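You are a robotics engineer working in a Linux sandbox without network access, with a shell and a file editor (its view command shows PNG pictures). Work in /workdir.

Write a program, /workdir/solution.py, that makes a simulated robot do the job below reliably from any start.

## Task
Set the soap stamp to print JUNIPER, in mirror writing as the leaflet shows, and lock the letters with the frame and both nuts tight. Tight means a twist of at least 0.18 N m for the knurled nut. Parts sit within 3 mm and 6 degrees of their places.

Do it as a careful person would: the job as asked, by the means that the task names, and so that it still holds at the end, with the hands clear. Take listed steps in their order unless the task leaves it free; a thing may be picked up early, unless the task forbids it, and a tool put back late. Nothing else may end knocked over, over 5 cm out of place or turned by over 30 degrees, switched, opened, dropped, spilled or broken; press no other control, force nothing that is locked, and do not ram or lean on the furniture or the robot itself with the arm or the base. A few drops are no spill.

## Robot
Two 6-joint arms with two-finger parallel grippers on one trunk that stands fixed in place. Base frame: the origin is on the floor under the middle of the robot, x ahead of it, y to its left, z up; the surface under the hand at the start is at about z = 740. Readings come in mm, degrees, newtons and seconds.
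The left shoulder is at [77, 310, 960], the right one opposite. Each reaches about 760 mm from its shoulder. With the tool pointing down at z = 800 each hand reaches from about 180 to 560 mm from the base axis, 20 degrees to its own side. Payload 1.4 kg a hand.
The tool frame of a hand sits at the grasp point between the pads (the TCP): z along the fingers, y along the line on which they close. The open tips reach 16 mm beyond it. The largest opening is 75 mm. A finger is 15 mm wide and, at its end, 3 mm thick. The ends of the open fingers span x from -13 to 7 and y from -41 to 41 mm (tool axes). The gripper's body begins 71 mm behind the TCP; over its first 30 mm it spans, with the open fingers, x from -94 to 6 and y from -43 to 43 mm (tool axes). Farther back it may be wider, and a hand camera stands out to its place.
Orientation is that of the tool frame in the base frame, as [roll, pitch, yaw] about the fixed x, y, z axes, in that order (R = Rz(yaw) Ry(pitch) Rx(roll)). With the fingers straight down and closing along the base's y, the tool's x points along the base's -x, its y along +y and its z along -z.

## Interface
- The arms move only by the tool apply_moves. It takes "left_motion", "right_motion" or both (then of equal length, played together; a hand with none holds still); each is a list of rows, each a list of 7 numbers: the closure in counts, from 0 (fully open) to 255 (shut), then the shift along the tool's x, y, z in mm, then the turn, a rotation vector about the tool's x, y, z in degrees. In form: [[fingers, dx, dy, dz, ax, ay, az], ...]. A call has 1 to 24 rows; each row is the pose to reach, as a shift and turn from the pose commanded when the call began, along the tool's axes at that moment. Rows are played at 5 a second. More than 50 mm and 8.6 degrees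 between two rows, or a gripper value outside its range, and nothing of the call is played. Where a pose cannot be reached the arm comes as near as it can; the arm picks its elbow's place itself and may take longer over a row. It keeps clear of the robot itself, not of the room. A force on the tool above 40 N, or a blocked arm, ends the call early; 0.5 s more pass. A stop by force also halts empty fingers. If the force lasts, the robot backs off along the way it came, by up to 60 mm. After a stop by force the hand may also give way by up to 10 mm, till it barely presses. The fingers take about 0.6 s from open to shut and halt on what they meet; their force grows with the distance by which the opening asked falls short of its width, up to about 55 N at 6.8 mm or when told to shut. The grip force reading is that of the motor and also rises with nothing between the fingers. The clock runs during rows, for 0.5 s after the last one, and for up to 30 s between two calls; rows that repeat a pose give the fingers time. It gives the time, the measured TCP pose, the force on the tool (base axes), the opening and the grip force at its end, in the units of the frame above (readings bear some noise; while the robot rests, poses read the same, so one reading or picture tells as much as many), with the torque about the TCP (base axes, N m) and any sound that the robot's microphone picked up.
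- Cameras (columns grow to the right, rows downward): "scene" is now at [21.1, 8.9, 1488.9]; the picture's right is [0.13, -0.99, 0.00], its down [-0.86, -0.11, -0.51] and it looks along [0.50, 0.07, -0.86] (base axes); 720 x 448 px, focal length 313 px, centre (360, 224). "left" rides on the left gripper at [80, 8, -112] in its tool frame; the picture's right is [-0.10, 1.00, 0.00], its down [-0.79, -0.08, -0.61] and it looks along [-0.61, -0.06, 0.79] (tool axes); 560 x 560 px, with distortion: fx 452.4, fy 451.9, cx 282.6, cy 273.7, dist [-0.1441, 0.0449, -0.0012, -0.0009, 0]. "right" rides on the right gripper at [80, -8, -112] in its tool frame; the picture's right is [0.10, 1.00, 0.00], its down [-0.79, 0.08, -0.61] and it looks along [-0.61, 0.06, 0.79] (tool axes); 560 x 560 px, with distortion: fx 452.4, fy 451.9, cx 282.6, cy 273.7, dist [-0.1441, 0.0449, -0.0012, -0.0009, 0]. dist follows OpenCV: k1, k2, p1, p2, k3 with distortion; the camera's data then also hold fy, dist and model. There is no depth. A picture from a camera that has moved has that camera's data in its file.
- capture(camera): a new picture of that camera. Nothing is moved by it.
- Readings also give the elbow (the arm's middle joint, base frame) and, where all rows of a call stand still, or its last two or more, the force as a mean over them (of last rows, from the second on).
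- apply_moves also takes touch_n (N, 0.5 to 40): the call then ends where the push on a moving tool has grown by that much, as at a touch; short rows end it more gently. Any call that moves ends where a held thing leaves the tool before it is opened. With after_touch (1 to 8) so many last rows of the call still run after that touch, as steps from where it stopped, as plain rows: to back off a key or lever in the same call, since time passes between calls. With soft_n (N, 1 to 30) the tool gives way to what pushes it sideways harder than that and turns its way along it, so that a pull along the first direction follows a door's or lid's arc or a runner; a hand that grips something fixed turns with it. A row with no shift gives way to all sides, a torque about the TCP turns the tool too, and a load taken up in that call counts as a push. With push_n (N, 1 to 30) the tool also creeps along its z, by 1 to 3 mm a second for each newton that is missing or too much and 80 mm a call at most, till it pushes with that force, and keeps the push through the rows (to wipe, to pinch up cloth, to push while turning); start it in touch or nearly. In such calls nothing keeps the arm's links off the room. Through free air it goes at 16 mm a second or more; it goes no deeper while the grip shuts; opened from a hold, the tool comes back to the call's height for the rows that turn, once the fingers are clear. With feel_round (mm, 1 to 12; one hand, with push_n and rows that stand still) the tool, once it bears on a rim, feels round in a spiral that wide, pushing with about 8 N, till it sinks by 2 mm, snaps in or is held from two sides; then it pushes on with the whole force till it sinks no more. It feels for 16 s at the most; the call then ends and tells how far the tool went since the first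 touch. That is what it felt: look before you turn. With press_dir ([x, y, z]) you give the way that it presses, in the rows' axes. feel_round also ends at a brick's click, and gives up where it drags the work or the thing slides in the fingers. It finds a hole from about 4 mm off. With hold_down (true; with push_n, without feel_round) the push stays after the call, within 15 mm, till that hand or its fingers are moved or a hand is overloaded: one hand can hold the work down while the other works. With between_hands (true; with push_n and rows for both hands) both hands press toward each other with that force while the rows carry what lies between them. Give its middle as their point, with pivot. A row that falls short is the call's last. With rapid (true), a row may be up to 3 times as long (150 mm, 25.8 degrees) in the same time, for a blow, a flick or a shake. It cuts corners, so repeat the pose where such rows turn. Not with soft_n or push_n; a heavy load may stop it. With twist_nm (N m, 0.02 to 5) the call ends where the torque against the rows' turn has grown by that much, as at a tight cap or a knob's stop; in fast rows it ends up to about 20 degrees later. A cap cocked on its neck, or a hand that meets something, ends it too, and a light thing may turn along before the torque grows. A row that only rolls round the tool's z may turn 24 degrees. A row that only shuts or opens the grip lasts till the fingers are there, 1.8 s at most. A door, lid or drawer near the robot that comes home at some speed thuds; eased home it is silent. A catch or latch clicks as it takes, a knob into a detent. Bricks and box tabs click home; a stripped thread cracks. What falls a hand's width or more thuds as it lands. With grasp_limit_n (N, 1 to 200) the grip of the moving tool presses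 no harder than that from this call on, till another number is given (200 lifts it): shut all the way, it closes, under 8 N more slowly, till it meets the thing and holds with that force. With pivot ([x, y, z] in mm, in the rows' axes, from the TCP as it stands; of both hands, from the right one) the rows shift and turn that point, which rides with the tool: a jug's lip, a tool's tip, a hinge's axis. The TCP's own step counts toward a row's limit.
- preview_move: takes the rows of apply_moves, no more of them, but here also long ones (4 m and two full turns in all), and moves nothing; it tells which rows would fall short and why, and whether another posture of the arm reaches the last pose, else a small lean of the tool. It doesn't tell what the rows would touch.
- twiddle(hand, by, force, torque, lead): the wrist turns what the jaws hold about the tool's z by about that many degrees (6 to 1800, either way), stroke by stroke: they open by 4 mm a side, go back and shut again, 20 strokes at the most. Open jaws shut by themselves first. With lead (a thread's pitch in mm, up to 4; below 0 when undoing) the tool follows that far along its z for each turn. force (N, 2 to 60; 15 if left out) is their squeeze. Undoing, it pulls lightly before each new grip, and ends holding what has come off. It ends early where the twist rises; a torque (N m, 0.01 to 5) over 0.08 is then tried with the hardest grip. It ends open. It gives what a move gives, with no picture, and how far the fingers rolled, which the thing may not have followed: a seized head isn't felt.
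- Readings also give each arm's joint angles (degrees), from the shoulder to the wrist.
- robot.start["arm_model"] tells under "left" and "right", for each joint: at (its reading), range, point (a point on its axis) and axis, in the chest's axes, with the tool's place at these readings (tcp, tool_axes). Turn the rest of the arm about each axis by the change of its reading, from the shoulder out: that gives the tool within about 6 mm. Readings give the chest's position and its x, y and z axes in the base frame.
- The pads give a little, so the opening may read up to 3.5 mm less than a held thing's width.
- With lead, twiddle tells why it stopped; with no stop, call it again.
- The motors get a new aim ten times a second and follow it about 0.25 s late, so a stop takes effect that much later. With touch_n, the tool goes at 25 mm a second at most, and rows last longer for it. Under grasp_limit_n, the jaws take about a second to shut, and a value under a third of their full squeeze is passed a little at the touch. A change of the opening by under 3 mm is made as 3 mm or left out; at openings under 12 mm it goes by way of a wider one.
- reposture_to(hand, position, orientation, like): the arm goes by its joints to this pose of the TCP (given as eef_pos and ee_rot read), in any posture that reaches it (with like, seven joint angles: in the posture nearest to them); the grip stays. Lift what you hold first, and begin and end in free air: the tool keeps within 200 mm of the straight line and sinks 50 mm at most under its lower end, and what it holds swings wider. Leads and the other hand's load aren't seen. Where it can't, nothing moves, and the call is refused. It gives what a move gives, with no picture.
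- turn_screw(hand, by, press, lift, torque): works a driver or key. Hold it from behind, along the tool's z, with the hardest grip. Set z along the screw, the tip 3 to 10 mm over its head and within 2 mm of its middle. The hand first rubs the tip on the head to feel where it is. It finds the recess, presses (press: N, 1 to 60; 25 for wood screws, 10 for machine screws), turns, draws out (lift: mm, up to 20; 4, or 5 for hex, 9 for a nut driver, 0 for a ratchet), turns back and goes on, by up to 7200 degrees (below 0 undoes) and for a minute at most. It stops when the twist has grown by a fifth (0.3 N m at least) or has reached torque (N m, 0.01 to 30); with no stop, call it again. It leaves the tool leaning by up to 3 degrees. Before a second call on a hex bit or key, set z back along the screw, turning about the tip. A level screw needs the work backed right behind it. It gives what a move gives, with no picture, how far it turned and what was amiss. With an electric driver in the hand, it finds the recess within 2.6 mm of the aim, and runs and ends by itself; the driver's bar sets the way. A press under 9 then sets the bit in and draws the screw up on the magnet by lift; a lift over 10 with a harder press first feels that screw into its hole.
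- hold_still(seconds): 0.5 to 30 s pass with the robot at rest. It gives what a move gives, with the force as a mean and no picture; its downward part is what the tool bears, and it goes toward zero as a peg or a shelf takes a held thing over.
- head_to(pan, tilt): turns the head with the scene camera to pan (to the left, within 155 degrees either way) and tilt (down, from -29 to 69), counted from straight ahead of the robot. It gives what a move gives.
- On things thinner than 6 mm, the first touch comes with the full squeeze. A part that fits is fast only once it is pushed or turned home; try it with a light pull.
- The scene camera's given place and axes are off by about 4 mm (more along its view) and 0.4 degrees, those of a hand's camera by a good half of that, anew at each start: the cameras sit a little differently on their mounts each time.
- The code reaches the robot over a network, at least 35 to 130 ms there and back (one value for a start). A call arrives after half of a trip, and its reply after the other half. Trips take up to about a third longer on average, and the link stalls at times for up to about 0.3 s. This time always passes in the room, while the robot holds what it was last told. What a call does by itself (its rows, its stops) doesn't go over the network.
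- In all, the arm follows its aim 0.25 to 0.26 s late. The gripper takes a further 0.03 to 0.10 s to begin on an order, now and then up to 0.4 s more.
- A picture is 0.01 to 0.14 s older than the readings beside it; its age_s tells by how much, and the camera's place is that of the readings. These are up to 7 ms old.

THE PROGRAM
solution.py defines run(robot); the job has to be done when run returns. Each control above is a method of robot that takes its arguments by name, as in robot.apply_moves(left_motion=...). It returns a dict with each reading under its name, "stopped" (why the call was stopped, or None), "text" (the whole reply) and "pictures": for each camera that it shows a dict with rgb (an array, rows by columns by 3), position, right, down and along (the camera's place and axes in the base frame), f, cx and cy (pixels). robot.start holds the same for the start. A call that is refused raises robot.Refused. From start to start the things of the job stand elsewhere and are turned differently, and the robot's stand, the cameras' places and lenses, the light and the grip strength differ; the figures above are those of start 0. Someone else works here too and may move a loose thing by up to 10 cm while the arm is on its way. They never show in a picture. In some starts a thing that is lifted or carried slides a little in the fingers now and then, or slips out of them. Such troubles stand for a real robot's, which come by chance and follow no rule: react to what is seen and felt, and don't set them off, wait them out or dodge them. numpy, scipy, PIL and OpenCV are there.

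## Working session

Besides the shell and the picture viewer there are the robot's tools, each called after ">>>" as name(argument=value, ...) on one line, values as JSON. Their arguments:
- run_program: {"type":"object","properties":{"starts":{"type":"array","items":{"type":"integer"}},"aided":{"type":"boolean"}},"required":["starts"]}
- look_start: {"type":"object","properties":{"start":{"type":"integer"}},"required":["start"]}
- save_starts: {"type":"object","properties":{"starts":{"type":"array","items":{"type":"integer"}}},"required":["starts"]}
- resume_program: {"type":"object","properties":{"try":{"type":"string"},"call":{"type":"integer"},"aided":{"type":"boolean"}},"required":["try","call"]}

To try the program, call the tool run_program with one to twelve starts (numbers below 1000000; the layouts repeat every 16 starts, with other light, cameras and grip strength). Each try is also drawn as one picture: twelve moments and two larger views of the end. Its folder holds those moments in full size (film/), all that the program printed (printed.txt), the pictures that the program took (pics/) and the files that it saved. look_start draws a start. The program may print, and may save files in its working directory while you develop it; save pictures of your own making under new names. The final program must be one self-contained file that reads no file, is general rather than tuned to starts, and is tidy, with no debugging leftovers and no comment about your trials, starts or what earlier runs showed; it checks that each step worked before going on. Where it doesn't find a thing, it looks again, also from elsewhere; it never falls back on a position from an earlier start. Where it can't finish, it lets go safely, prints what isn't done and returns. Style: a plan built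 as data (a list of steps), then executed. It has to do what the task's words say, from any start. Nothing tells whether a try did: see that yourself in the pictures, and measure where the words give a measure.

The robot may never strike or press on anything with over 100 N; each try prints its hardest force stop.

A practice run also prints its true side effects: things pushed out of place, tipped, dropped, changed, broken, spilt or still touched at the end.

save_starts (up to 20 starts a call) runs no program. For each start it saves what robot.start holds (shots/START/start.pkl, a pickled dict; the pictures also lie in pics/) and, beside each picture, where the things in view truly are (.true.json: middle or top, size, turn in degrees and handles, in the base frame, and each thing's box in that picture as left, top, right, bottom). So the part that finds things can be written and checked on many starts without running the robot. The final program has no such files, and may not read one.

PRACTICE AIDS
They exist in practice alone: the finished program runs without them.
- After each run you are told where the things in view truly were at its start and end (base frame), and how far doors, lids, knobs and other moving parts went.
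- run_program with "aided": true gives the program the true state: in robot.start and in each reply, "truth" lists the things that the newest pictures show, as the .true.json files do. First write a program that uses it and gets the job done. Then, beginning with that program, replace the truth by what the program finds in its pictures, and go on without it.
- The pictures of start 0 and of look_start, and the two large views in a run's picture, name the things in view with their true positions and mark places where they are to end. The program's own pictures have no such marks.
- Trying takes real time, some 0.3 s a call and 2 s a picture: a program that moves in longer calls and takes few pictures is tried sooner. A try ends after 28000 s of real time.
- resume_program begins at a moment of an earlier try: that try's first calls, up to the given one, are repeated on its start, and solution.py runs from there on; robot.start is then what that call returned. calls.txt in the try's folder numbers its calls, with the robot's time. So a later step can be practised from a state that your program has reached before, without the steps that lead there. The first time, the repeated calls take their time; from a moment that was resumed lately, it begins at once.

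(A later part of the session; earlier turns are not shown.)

```bash
cd /workdir && wc -l src/*.py && cat src/50_world.py
```

```text
   146 src/10_geometry.py
   268 src/20_shapes.py
   287 src/30_vision.py
   179 src/40_calibration.py
   328 src/50_world.py
   145 src/60_motion.py
   296 src/70_planning.py
   150 src/75_lookout.py
   522 src/80_job.py
  2321 total
# ------------------------------------------------------------------------------------------------------- world

def sphere(step):
    """Rotations that turn each of many directions of a part upward."""
    return np.array([turn('y', tilt) @ turn('z', spin) for tilt in np.arange(0, 181, step)
                     for spin in np.linspace(0, 180, max(1, round(180 / step * math.sin(math.radians(tilt)))), False)])


GRAZE = 2.0  # the board counts as that much lower, since a fingertip may graze it
HEADINGS = turn('z', np.arange(0, 360, 12))
RESTING = {LETTER: np.r_[pairs(HEADINGS[:15], [np.eye(4), DOWN]), pairs(HEADINGS, [turn('y', 90), turn('x', 101)])],
           NUT: np.r_[turn('y', [0, 180]), pairs(HEADINGS, turn('y', [55, 90]))]}
ANY_WAY = {LETTER: pairs(HEADINGS, np.r_[sphere(22.5), pairs(turn('y', [16, 28]), HEADINGS[:15])]), NUT: inv(np.r_[sphere(15), sphere(15) @ turn('z', 180)])}


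@dataclass(eq=False)
class Thing:
    """A letter block, a nut or the frame, as last seen. It is `missed` if the last look did not confirm it."""
    shape: Shape
    pose: np.ndarray
    score: float = 0
    evidence: np.ndarray = field(default_factory=lambda: np.zeros((len(ALPHABET), 2)))
    base: Shape = BOARD
    missed: bool = False

    @property
    def centre(self):
        return act(self.pose, self.shape.middle)

    def moved_to(self, T):
        """Takes the new pose, of its look-alikes the one that is nearest to the old."""
        self.pose = nearest(T @ turn('z', np.arange(0, 360, 2 if self.shape is NUT else 180)), self.pose)


def convincing(shape, match):
    colours = match.colours
    if shape is LETTER:
        return match.edges > .42 and colours['brass'] > .2 and match.score > 90 * match.shown
    if shape is NUT:
        return (match.edges > .35 and colours['grey'] > .4 and match.score > 70 * match.shown
                or match.edges > .58 and match.score > 40 * match.shown)
    return match.edges > .45 and colours['blue'] > .6


class World:
    """What is known of the table, and the means to find things in a picture."""

    def __init__(self):
        self.calibration = Calibration()
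        self.things = []

    @property
    def board(self):
        return self.calibration.landmark(BOARD)

    @property
    def holder(self):
        return self.calibration.landmark(HOLDER)

    @property
    def framed(self):
        """The frame, in a list, once it lies on the holder."""
        return [frame for frame in self.all(FRAME) if frame.base is HOLDER]

    def all(self, shape):
        return [thing for thing in self.things if thing.shape is shape]

    @contextlib.contextmanager
    def riding_along(self):
        """Keeps the things in their places relative to the board or the holder while those are placed anew."""
        before = {shape: inv(self.calibration.landmark(shape)) for shape in (BOARD, HOLDER)}
        yield
        for thing in self.things:
            thing.pose = self.calibration.landmark(thing.base) @ before[thing.base] @ thing.pose

    def forget(self, thing):
        self.things = [other for other in self.things if other is not thing]

    def loose(self, shape):
        """Those that are not yet in their places, the clearest first."""
        return sorted((thing for thing in self.all(shape) if thing.base is BOARD), key=lambda thing: -thing.score)

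    def block(self, char):
        """The likeliest block with this letter, and a block that needs a closer look to be sure of that, if any."""
        blocks, column = self.all(LETTER), ALPHABET.index(char)
        scores = np.array([thing.evidence.max(1) - np.median(thing.evidence.max(1)) for thing in blocks]
                          + [np.zeros(len(ALPHABET))] * (len(ALPHABET) - len(blocks)))

        def assigned():
            rows, columns = linear_sum_assignment(scores, maximize=True)
            return rows[columns == column][0], scores[rows, columns].sum()

        row, total = assigned()
        if row >= len(blocks):
            return None
        thing, scores[row, column] = blocks[row], -100
        rival, second = assigned()
        facing, margin = thing.evidence[column] @ (1, -1), .25 + .06 * thing.evidence[column].max()
        if facing < 0:
            thing.pose, thing.evidence = thing.pose @ turn('z', 180), thing.evidence[:, ::-1]
        if abs(facing) < margin and char not in REVERSIBLE:
            return thing, thing
        if total - second < margin + .25:
            return thing, min([thing] + blocks[rival:rival + 1], key=lambda block: block.evidence.max())
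        return thing, None

    def in_work_area(self, points):
        local = act(inv(self.board), points)
        return (abs(local[..., 0]) < 330) & (local[..., 1] > -112) & (local[..., 1] < 162)

    def levels_under(self, point):
        """The heights of the surfaces on which a thing about here can rest."""
        def over(T, half, margin):
            return (abs(act(inv(T), point)[:2]) < np.add(half, margin)).all()

        levels = [0.] * (not over(self.board, BOARD_HALF, 0)) + [BOARD_TOP] * int(over(self.board, BOARD_HALF, 6))
        decks = [FRAME_TOP, THREAD_START, POCKET_FLOOR + 25] if self.framed else [POCKET_FLOOR, HOLDER_TOP]
        return TABLE_Z + np.array(levels + decks * int(over(self.holder, HOLDER_HALF, 4)))

    def clearance(self, points, ignored=None, enough=12):
        """For each cloud in a stack of point clouds, its distance from everything but the ignored thing."""
        gaps = np.minimum(points[..., 2] - TABLE_Z, enough)
        solids = [(ROBOT, np.eye(4)), (LEAFLET, self.board @ LEAFLET_ON_BOARD), (SIDELINES, self.board),
                  (BOARD, self.board @ shift(z=-GRAZE)), (HOLDER, self.holder)]
        for shape, T in solids + [(thing.shape, thing.pose) for thing in self.things if thing is not ignored]:
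            corners = act(T, shape.corners())
            near = points[..., 2] < corners[:, 2].max() + enough
            near[near] = ((points[near] > corners.min(0) - enough) & (points[near] < corners.max(0) + enough)).all(-1)
            if near.any():
                gaps[near] = np.minimum(gaps[near], shape.distance(act(inv(T), points[near])))
        return gaps.min(-1)

    @staticmethod
    def unhidden(view, things, sought=None):
        """The picture's mask without these things. A nut can be made out even in front of the frame and the row."""
        free = view.free
        for thing in things:
            if sought is not NUT or thing.shape is NUT or thing.base is BOARD:
                free = view.covered(free, act(thing.pose, thing.shape.corners()))
        return free

    def find_large(self, view, shape, colour, level):
        """The board, the holder or the frame, by a patch of its colour."""
        patch = view.colours[colour] * view.free - view.colours['brass'] > .4
        count, labels, stats, centres = cv2.connectedComponentsWithStats(patch.astype(np.uint8), connectivity=4)
        spot = shape.paints[colour][:, :3].mean(0)
        least = {BOARD: 15000, HOLDER: 150, FRAME: 1000}[shape]
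        matches = []
        for label in range(1, count):
            place = view.on_level(centres[label], level + spot[2])
            area = stats[label, cv2.CC_STAT_AREA] * (norm(place - origin(view.pose)) / view.focal) ** 2
            if least < area < 20 * least and norm(place[:2]) < 900 and (shape is BOARD or self.in_work_area(place)):
                guesses = shift(*place) @ turn('z', np.arange(-180, 180 if shape is HOLDER else 0, 3)) @ shift(*-spot)
                for seen in search(view, view.free, shape, inv(view.pose) @ guesses, 35, 2):
                    T = self.lowered(view, shape, view.pose @ seen, level)
                    matches.append(refine(view, view.free, shape, T, [10, 10, 1, .1, .1, 5]))
        return max((m for m in matches if m.edges > .3 and m.colours[colour] > .5), key=lambda m: m.score, default=None)

    def find_frame(self, view):
        if not self.all(FRAME):
            match = self.find_large(view, FRAME, 'blue', TABLE_Z + RAIL_TOP)
            if match and match.shown > .7:
                self.things.append(Thing(FRAME, match.pose))

    @staticmethod
    def lowered(view, shape, T, level):
        """The pose T, slid along the line of sight till the part's underside is at that level."""
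        centre = act(T, shape.middle)
        height = centre[2] - act(T, shape.corners())[:, 2].min()
        return shift(*view.on_level(view.project(centre), level + height) - centre) @ T

    def fits(self, view, free, shape, centre, reach, attitudes, spreads):
        """Refined poses from the few most promising of these attitudes."""
        guesses, starts = shift(*centre) @ attitudes @ shift(*-shape.middle), []
        for T in view.pose @ search(view, free, shape, inv(view.pose) @ guesses, reach, 30):
            if len(starts) < 4 and not any(alike(shape, T, other, 4, 15) for other in starts):
                starts.append(T)
        return [refine(view, free, shape, self.lowered(view, shape, T, level), spreads)
                for T in starts for level in self.levels_under(act(T, shape.middle))]

    def sight(self, view, free, shape, centre, reach):
        """The likeliest pose of a small part that is seen about where `centre` is."""
        def best(matches):
            leaders = sorted(matches, key=lambda m: -m.score)[:3]
            for match in leaders if shape is LETTER else []:
                match.score += 25 * read_letter(view, free, match.pose).max()
            return max(leaders, key=lambda m: m.score)

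        flat = best(self.fits(view, free, shape, centre, reach, RESTING[shape], [5, 5, .6, .4, .4, 8]))
        from_edge = min(abs((abs(act(inv(T) @ flat.pose, shape.middle)[:2]) - half).max())
                        for T, half in [(self.board, BOARD_HALF), (self.holder, HOLDER_HALF)])
        if flat.score < 40 or flat.edges > .7 and from_edge > 15:
            return flat
        leaning = best(self.fits(view, free, shape, centre, reach, ANY_WAY[shape], [5, 5, 3, 8, 8, 10]))
        return leaning if leaning.score > flat.score + 12 else flat

    def interest(self, view, shape):
        """A map of the picture that is high where such a part may be."""
        if shape is LETTER:
            return view.colours['brass']
        off_board = view.covered(np.ones_like(view.free), act(self.board, BOARD.corners()[1:8:2]), 1)
        off_holder = view.covered(np.ones_like(view.free), act(self.holder, HOLDER.corners()))
        grey = view.colours['grey'] * np.maximum(off_holder, view.colours['bright'])
        edges = np.hypot(*view.grain) - np.hypot(*(blur(image, 10) for image in view.grain))
        return grey * np.maximum(1 - off_board, 2 * np.maximum(edges, 0))

    def detect(self, view, shape, known):
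        """All parts of that shape in the picture, other than the known things."""
        found = []
        free = self.unhidden(view, known, shape)
        corners = act(self.board, grid([-330, 330], [-112, 162], [0, 12]))
        left = self.interest(view, shape) * (1 - view.covered(np.ones_like(free), corners))
        for _ in range(12 if shape is LETTER else 5):
            scale = view.focal / (view.pose[2, 3] - TABLE_Z)
            heat = blur(left * cv2.erode(free, np.ones((5, 5), np.uint8)), 6 * scale)
            pixel = np.array(cv2.minMaxLoc(heat)[3], float)
            if heat.max() < (.3 if shape is LETTER else .25):
                break
            centre = view.on_level(pixel, TABLE_Z + 16)
            match = self.sight(view, free, shape, centre, 9 if shape is LETTER else 14)
            centre = act(match.pose, shape.middle)
            if convincing(shape, match) and self.in_work_area(centre):
                found.append(match)
                free = view.covered(free, act(match.pose, shape.corners()))
            left = cv2.circle(left, tuple(pixel.astype(int)), round(11 * scale), 0, -1)
        return found

    def revisit(self, view, thing):
        """Places a thing anew if the picture shows its place well, and forgets it when it is missed a second time."""
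        shape = thing.shape
        free = self.unhidden(view, [other for other in self.things if other is not thing], shape)
        far = norm(thing.centre - origin(view.pose))
        if far > 450 or judge(view, free, shape, thing.pose).shown < (.4 if shape is FRAME else .7):
            return
        if shape is FRAME:
            match = sight_frame(view, free, thing.pose)
        else:
            match = refine(view, free, shape, thing.pose, [3, 3, .3, .3, .3, 5])
            if match.edges < .68 or match.score < .8 * thing.score or not thing.score:
                match = max(match, self.sight(view, free, shape, thing.centre, 10), key=lambda m: m.score)
        if not convincing(shape, match):
            if thing.missed or match.score < 20:
                self.forget(thing)
            thing.missed = True
        elif alike(shape, match.pose, thing.pose, 10, 15) or match.score > .75 * thing.score:
            thing.moved_to(match.pose)
            thing.score, thing.missed = match.score, False
            if shape is LETTER:
                thing.evidence = thing.evidence + read_letter(view, free, thing.pose)
        else:
            thing.score, thing.missed = .75 * thing.score, True

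    def notice(self, view, held=None):
        """Brings all loose things in the picture up to date."""
        for thing in self.things:
            if thing.base is BOARD and thing is not held:
                self.revisit(view, thing)
        self.find_frame(view)
        for shape in (LETTER, NUT):
            for match in self.detect(view, shape, self.things):
                thing = Thing(shape, match.pose, match.score)
                if match.shown > .8 and all(norm(thing.centre - other.centre) > 11 for other in self.all(shape)):
                    if shape is LETTER:
                        thing.evidence = read_letter(view, view.free, thing.pose)
                    self.things.append(thing)


def alike(shape, A, B, mm, degrees):
    """Whether two poses of a part look the same to within these bounds."""
    agree = (A[:3, :3] * B[:3, :3]).sum(0)
    return (norm(act(A, shape.middle) - act(B, shape.middle)) < mm
            and min(agree[2], 1 if shape is NUT else abs(agree[0])) > math.cos(math.radians(degrees)))


def squared(shape, T, direction):
    """The pose T, turned about the part's middle till its nearest face lies square to the direction."""
    normal = direction @ T[:3, :3]
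    face = normal * ((1, 1, 0) if shape is NUT and abs(normal[2]) < .7 else abs(normal) == abs(normal).max())
    return about(act(T, shape.middle), swing(T[:3, :3] @ face, direction)) @ T


def clamped(shape, held):
    """The pose in the tool's frame that a part takes when the pads centre it and square it up."""
    held = squared(shape, held, (0, 1, 0))
    across = act(held, shape.corners())[:, 1]
    return shift(y=-(across.min() + across.max()) / 2) @ held


def sight_frame(view, free, T):
    """The best match of the frame near the pose T: lying as it did, or else at any height and slant."""
    def best(guesses, spreads):
        starts = view.pose @ search(view, free, FRAME, inv(view.pose) @ guesses, 12, 3)
        return max((refine(view, free, FRAME, start, spreads) for start in starts), key=lambda match: match.score)

    headings = T @ turn('z', np.arange(-6, 7, 1.5))
    same = best(headings, [5, 5, 4, .5, .5, 4])
    if same.edges > .7:
        return same
    slants = pairs(pairs(shift(z=np.arange(-15, 16, 5)), turn('y', np.arange(-9, 10, 4.5))), turn('x', [-20, 0, 20]))
    other = best(pairs(headings[::2], slants), [5, 5, 5, 10, 4, 4])
    return other if other.score > 1.1 * same.score else same


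def sight_in_hand(view, shape, tool, held):
    """The best match of a held part, which may have slid and turned between the pads."""
    def fitted(T):
        return refine(view, view.free, shape, tool @ clamped(shape, inv(tool) @ T), [1.2, .4, 1.2, .6, 4, .6], tool)

    def merit(match):
        return match.score * match.edges

    best = fitted(tool @ held)
    for angles, reach in [(np.arange(-40, 41, 2.5), 7), (np.arange(0, 360, 4), 15)]:
        slips = inv(view.pose) @ tool @ about(PINCH, turn('y', angles)) @ held
        other = max((fitted(view.pose @ seen) for seen in search(view, view.free, shape, slips, reach, 3)),
                    key=merit)
        best = other if merit(other) > 1.12 * merit(best) else best
        if best.edges > .55:
            break
    return best


def hide_gripper(view, tool, width):
    for side in (-1, 1):
        for lower, upper in itertools.pairwise(finger_sections(width, side)):
            view.free = view.covered(view.free, act(tool, lower + upper), 3)
    view.free = view.covered(view.free, act(tool, grid([-94, 6], [-width / 2 - 34, width / 2 + 34], [-57, -80])), 3)
    view.free[round(view.project(act(tool, (6, 0, -70)))[1]):] = 0
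```

```bash
cd /workdir && cat src/75_lookout.py && cat e.sh build.sh dev/both.sh dev/t_large.py dev/rv.py
```

```text
# ----------------------------------------------------------------------------------------------------- looking

WORK_AREA = grid(np.arange(-260, 261, 20), np.arange(-100, 141, 20), [15])


class Lookout:
    """Moves the cameras about and keeps the world up to date. `view` is the latest one from a hand."""

    def __init__(self, robot):
        self.robot, self.world = robot, World()
        self.calibration, self.planner = self.world.calibration, Planner(self.world)
        self.arms = {side: Arm(robot, side, self.calibration) for side in SIDES}
        self.shots, self.view, self.chance = [], None, np.random.default_rng(0)

    def go(self, arm, q):
        """Takes one arm to these joint angles, with the other one out of the way."""
        for other in self.arms.values():
            if other is not arm:
                self.park(other)
        arm.follow(self.planner.way(arm, q))

    def park(self, arm):
        if abs(arm.q - PARKED).max() > 5:
            arm.follow(self.planner.way(arm, PARKED))

    def overview(self):
        """Finds the board, the holder and the frame with the head's camera."""
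        world, calibration = self.world, self.calibration
        for arm in self.arms.values():
            arm.reposture(PARKED) if arm.tool[2, 3] > 900 else self.park(arm)
        for head in [None, (0, 62), (20, 56), (-15, 56), (10, 68)]:
            if head:
                self.robot.head_to(pan=head[0], tilt=head[1])
            view = View(self.robot.capture(camera='scene')['pictures']['scene'])
            stated, view.pose = view.pose, calibration.camera_pose('scene', view.pose)
            for shape, colour in [(BOARD, 'wood'), (HOLDER, 'red')]:
                match = world.find_large(view, shape, colour, TABLE_Z)
                if match is None:
                    break
                with world.riding_along():
                    calibration.set_landmark(shape, match.pose)
                    calibration.see_landmark(view, view.free, 'scene', stated, shape)
                view.pose = calibration.camera_pose('scene', stated)
            else:
                world.find_frame(view)
                return
        raise Setback('the board and the holder are not in sight')

    def place_picture(self, picture, side, q, width):
        """The view in a hand's picture, placed by the landmarks in it."""
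        view, calibration = View(picture), self.calibration
        if width > FULL_WIDTH - 1:
            calibration.see_fingers(view, side, FULL_WIDTH)
        view.pose = calibration.camera_pose(side, q)
        hide_gripper(view, calibration.arm_pose(side, q), width)
        seated = self.world.framed
        free = self.world.unhidden(view, [thing for thing in self.world.things if thing not in seated])
        calibration.loosen(HOLDER, .08, .04)
        calibration.fade(calibration.PARTS[FRAME][3:], .95)
        with self.world.riding_along():
            shapes = [FRAME, FRAMED_HOLDER, BOARD] if seated else [HOLDER, BOARD]
            view.landmarks = calibration.see_landmarks(view, free, side, q, shapes)
        return view

    def look(self, arm):
        """Takes a picture, and a second one with less trust in the arm's readings if no landmark fits the first."""
        for second in (False, True):
            if second:
                arm.read(self.robot.hold_still(seconds=1))
                self.calibration.doubt(.05)
            shot = self.robot.capture(camera=arm.side)['pictures'][arm.side], arm.side, arm.q, arm.width
            self.view = self.place_picture(*shot)
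            if max((match.edges for match in self.view.landmarks.values() if match.shown > .08), default=1) > .4:
                break
        self.shots = self.shots[-11:] + [shot]
        arm.update_load()
        return self.view

    def look_at(self, points, weights, distance, sides=SIDES, liking=None):
        """Looks from a new angle at as many of the points as can be; `liking` rates the camera's places."""
        targets = points[self.chance.choice(len(points), min(12, len(points)), False, weights / sum(weights))]
        options = []
        for side in sides:
            tools, q = self.planner.viewpoints(side, targets, distance)
            cameras = tools @ CAMERA_MOUNT[side]
            x, y, depth = np.moveaxis(act(inv(cameras), points), -1, 0)
            shown = (abs(x) < np.where(y < -.13 * depth, .55, .18) * depth) & (abs(y / depth + .15) < .4) & (depth < 430)
            novelty = np.min([norm(q - shot[2], axis=1) for shot in self.shots if shot[1] == side]
                             + [np.full(len(q), 60)], 0)
            effort = 600 + abs(q - self.arms[side].q).sum(1) + 150 * self.calibration.strain(side, tools)
            gain = shown @ weights * novelty / effort * (liking(origin(cameras)) if liking else 1)
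            options += [(gain[k], side, q[k]) for k in np.argsort(-gain)[:1]]
        if not options:
            raise Setback('there is no point of view within reach')
        _, side, q = max(options, key=lambda option: option[0])
        self.go(self.arms[side], q)
        self.arms[side].set_fingers(FULL_WIDTH)
        return self.look(self.arms[side])

    def survey(self):
        """Shows each hand the board from several sides, which tells its errors, and notes what lies about."""
        self.overview()
        weights = np.where((abs(WORK_AREA[:, :2] - (0, 30)) < (200, 110)).all(1), 1, .5)
        for side in SIDES:
            weights = weights ** .3
            for _ in range(4):
                self.calibration.doubt(.05)
                points = act(self.world.board, WORK_AREA)
                view = self.look_at(points, weights, 310, [side], lambda cameras: cameras[:, 2] - TABLE_Z)
                weights = weights * np.where(view.shows(points), .4, 1)
        for last in (False, True):
            self.calibration.doubt(0 if last else .05)
            for shot in self.shots[-8:]:
                self.calibration.travelled(shot[1], np.full(6, 90))
                view = self.place_picture(*shot)
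                if last:
                    self.world.notice(view)
        for side in SIDES:
            self.calibration.travelled(side, np.full(6, 90))

    def search(self, find, name):
        """Looks about till `find` gives a thing."""
        weights = np.ones(len(WORK_AREA))
        for distance in [310, 310, 280, 280, 250, 250, 220, 220, 220, 220]:
            if find():
                break
            points = act(self.world.board, WORK_AREA)
            view = self.look_at(points, weights, distance)
            self.world.notice(view)
            weights = weights * np.where(view.shows(points), .15, 1)
        if not find():
            raise Setback(f'{name} is not in sight')
        return find()

    def examine(self, thing):
        def shows_faces(cameras):
            toward = unit(act(inv(thing.pose), cameras) - thing.shape.middle)
            return (.1 + np.minimum(abs(toward[:, 1]), .7) + np.clip(toward[:, 2], 0, .7)) ** 3

        distance = 290 if thing.shape is FRAME else 205
        self.world.notice(self.look_at(thing.centre[None], np.ones(1), distance, liking=shows_faces))

    def identified(self, char):
        """The block with this letter, looked at till it is sure which one it is and which way it faces."""
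        for _ in range(10):
            doubtful = self.search(lambda: self.world.block(char), f'letter {char}')[1]
            if doubtful is None:
                break
            self.examine(doubtful)
        return self.search(lambda: self.world.block(char), f'letter {char}')[0]
#!/bin/bash
cd /workdir/dev; (echo "from ed import *"; cat) | python3 -; cd ..; ./build.sh dev/sol.py
#!/bin/bash
# build.sh [out] [extra files]
cd /workdir; out=${1:-solution.py}; shift
python3 - "$out" "$@" <<'P'
import sys,glob
parts=[open(f).read().strip('\n') for f in sorted(glob.glob('/workdir/src/[0-9]*.py'))+sys.argv[2:]]
open(sys.argv[1],'w').write('\n\n\n'.join(parts)+'\n')
P
#!/bin/bash
cd /workdir; ./build.sh dev/sol.py; cd dev; f=$1; shift
python3 $f 0 "$@" > ../tmp/a.txt 2>&1 & python3 $f 1 "$@" >../tmp/b.txt 2>&1; wait; cat ../tmp/a.txt ../tmp/b.txt
from rv import *
import json,sol
np.set_printoptions(precision=0)
LAY=pickle.load(open('../tmp/lay.pkl','rb')); seen={}
for f in sorted(glob.glob('/workdir/runs/*/pics/003_scene.png')): seen[int(f.split('start')[1].split('/')[0])]=f
items=sorted(seen.items())+[(int(f.split('/')[3]),f) for f in sorted(glob.glob('/workdir/shots/*/pics/*scene.png'))]
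_r=sol.refine; M=[]
def rf(*a,**k): m=_r(*a,**k); M.append(m); return m
sol.refine=rf; out=[]
for st,f in items[int(sys.argv[1])::2]:
    pic=json.load(open(f[:-4]+'.json')); pic['rgb']=cv2.imread(f)[:,:,::-1].copy(); v=View(pic); w=World(); T={t['name']:t for t in LAY[st%16].values()}
    s='%d%s'%(st,'s'*('shots' in f))
    for shape,col,nm in [(BOARD,'wood','type board'),(HOLDER,'red','type holder'),(FRAME,'blue','locking frame')]:
        M.clear(); m=w.find_large(v,shape,col,TABLE_Z+RAIL_TOP*(shape is FRAME))
        ok=lambda m:norm(origin(m.pose)[:2]-T[nm]['centre'][:2])<22 and (shape is not HOLDER or m.pose[1,0]*T[nm]['yaw']>0)
        if m is None or not ok(m):
            print(s,nm,'NONE' if m is None else 'WRONG',[(bool(ok(x)),origin(x.pose)[:2],'%.0f %.2f %.2f'%(x.score,x.edges,x.colours[col])) for x in M])
            if m is None or shape is BOARD: break
        elif shape is HOLDER: out.append('%s:%.2f/%.0f/%.0f'%(s,m.edges,m.score,max([x.score for x in M if not ok(x)]+[0])))
        if shape is not FRAME: w.calibration.set_landmark(shape,m.pose)
print(*out)
# replay helpers
import os; os.environ['OPENBLAS_NUM_THREADS']='1'
from sol import *
import pickle,glob,sys,time
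from mont import mont
np.set_printoptions(suppress=True,precision=2,linewidth=170)
S={'letter':LETTER,'nut':NUT,'frame':FRAME,'board':BOARD,'holder':HOLDER}
def calls(run): return [int(f[-8:-4]) for f in sorted(glob.glob(f'/workdir/runs/{run}/s[0-9]*.pkl'))]
def load(run,c,place=True):
    d=pickle.load(open(f'/workdir/runs/{run}/s{c:04d}.pkl','rb')); w=World(); n=len(d['mean']); w.calibration.mean[:n],w.calibration.spread[:n,:n]=d['mean'],d['spread']
    if int(run[:3])<27:
        for k in (0,26): w.calibration.mean[k+6]-=4*w.calibration.mean[k+3]
    w.things=[Thing(S[a],b,sc,e,S[f]) for a,b,sc,e,f in d['things']]; pic,side,q,width=d['shot']
    f=sorted([x for x in glob.glob(f'/workdir/runs/{run}/pics/*.png') if 'scene' not in x and '/000_' not in x],key=lambda x:int(x.split('/')[-1].split('_')[0]))[calls(run).index(c)]; assert side in f; pic['rgb']=cv2.imread(f)[:,:,::-1].copy()
    L=Job.__new__(Job); L.world=w; L.calibration=w.calibration; L.planner=Planner(w); d['job']=L
    v=L.place_picture(pic,side,q,width) if place else None
    d['side']=side; d['tool']=w.calibration.arm_pose(side,q); a=d['arms'][side]; d['load']=None if a[5] is None else w.things[a[5]]; d['held']=a[6]
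    return w,v,d
def crop(v,p,r=45,items=(),k=3):
    u=v.project(p).round().astype(int); im=cv2.resize(cv2.getRectSubPix(v.rgb[:,:,::-1].copy(),(2*r+1,2*r+1),tuple(u.astype(float))),None,fx=k,fy=k,interpolation=cv2.INTER_CUBIC)
    for n,(sh,T) in enumerate(items):
        P=sh.outline(origin(inv(T)@v.pose)[None])[0]
        for a,b in zip(*[(v.project(act(T,P[:,:3]+s*P[:,3:]*.25))-u+r+.5)*k-.5 for s in(-1,1)]): cv2.line(im,tuple((a*16).astype(int)),tuple((b*16).astype(int)),[(0,255,0),(255,0,255),(255,255,0)][n%3],1,cv2.LINE_AA,4)
    return im
```

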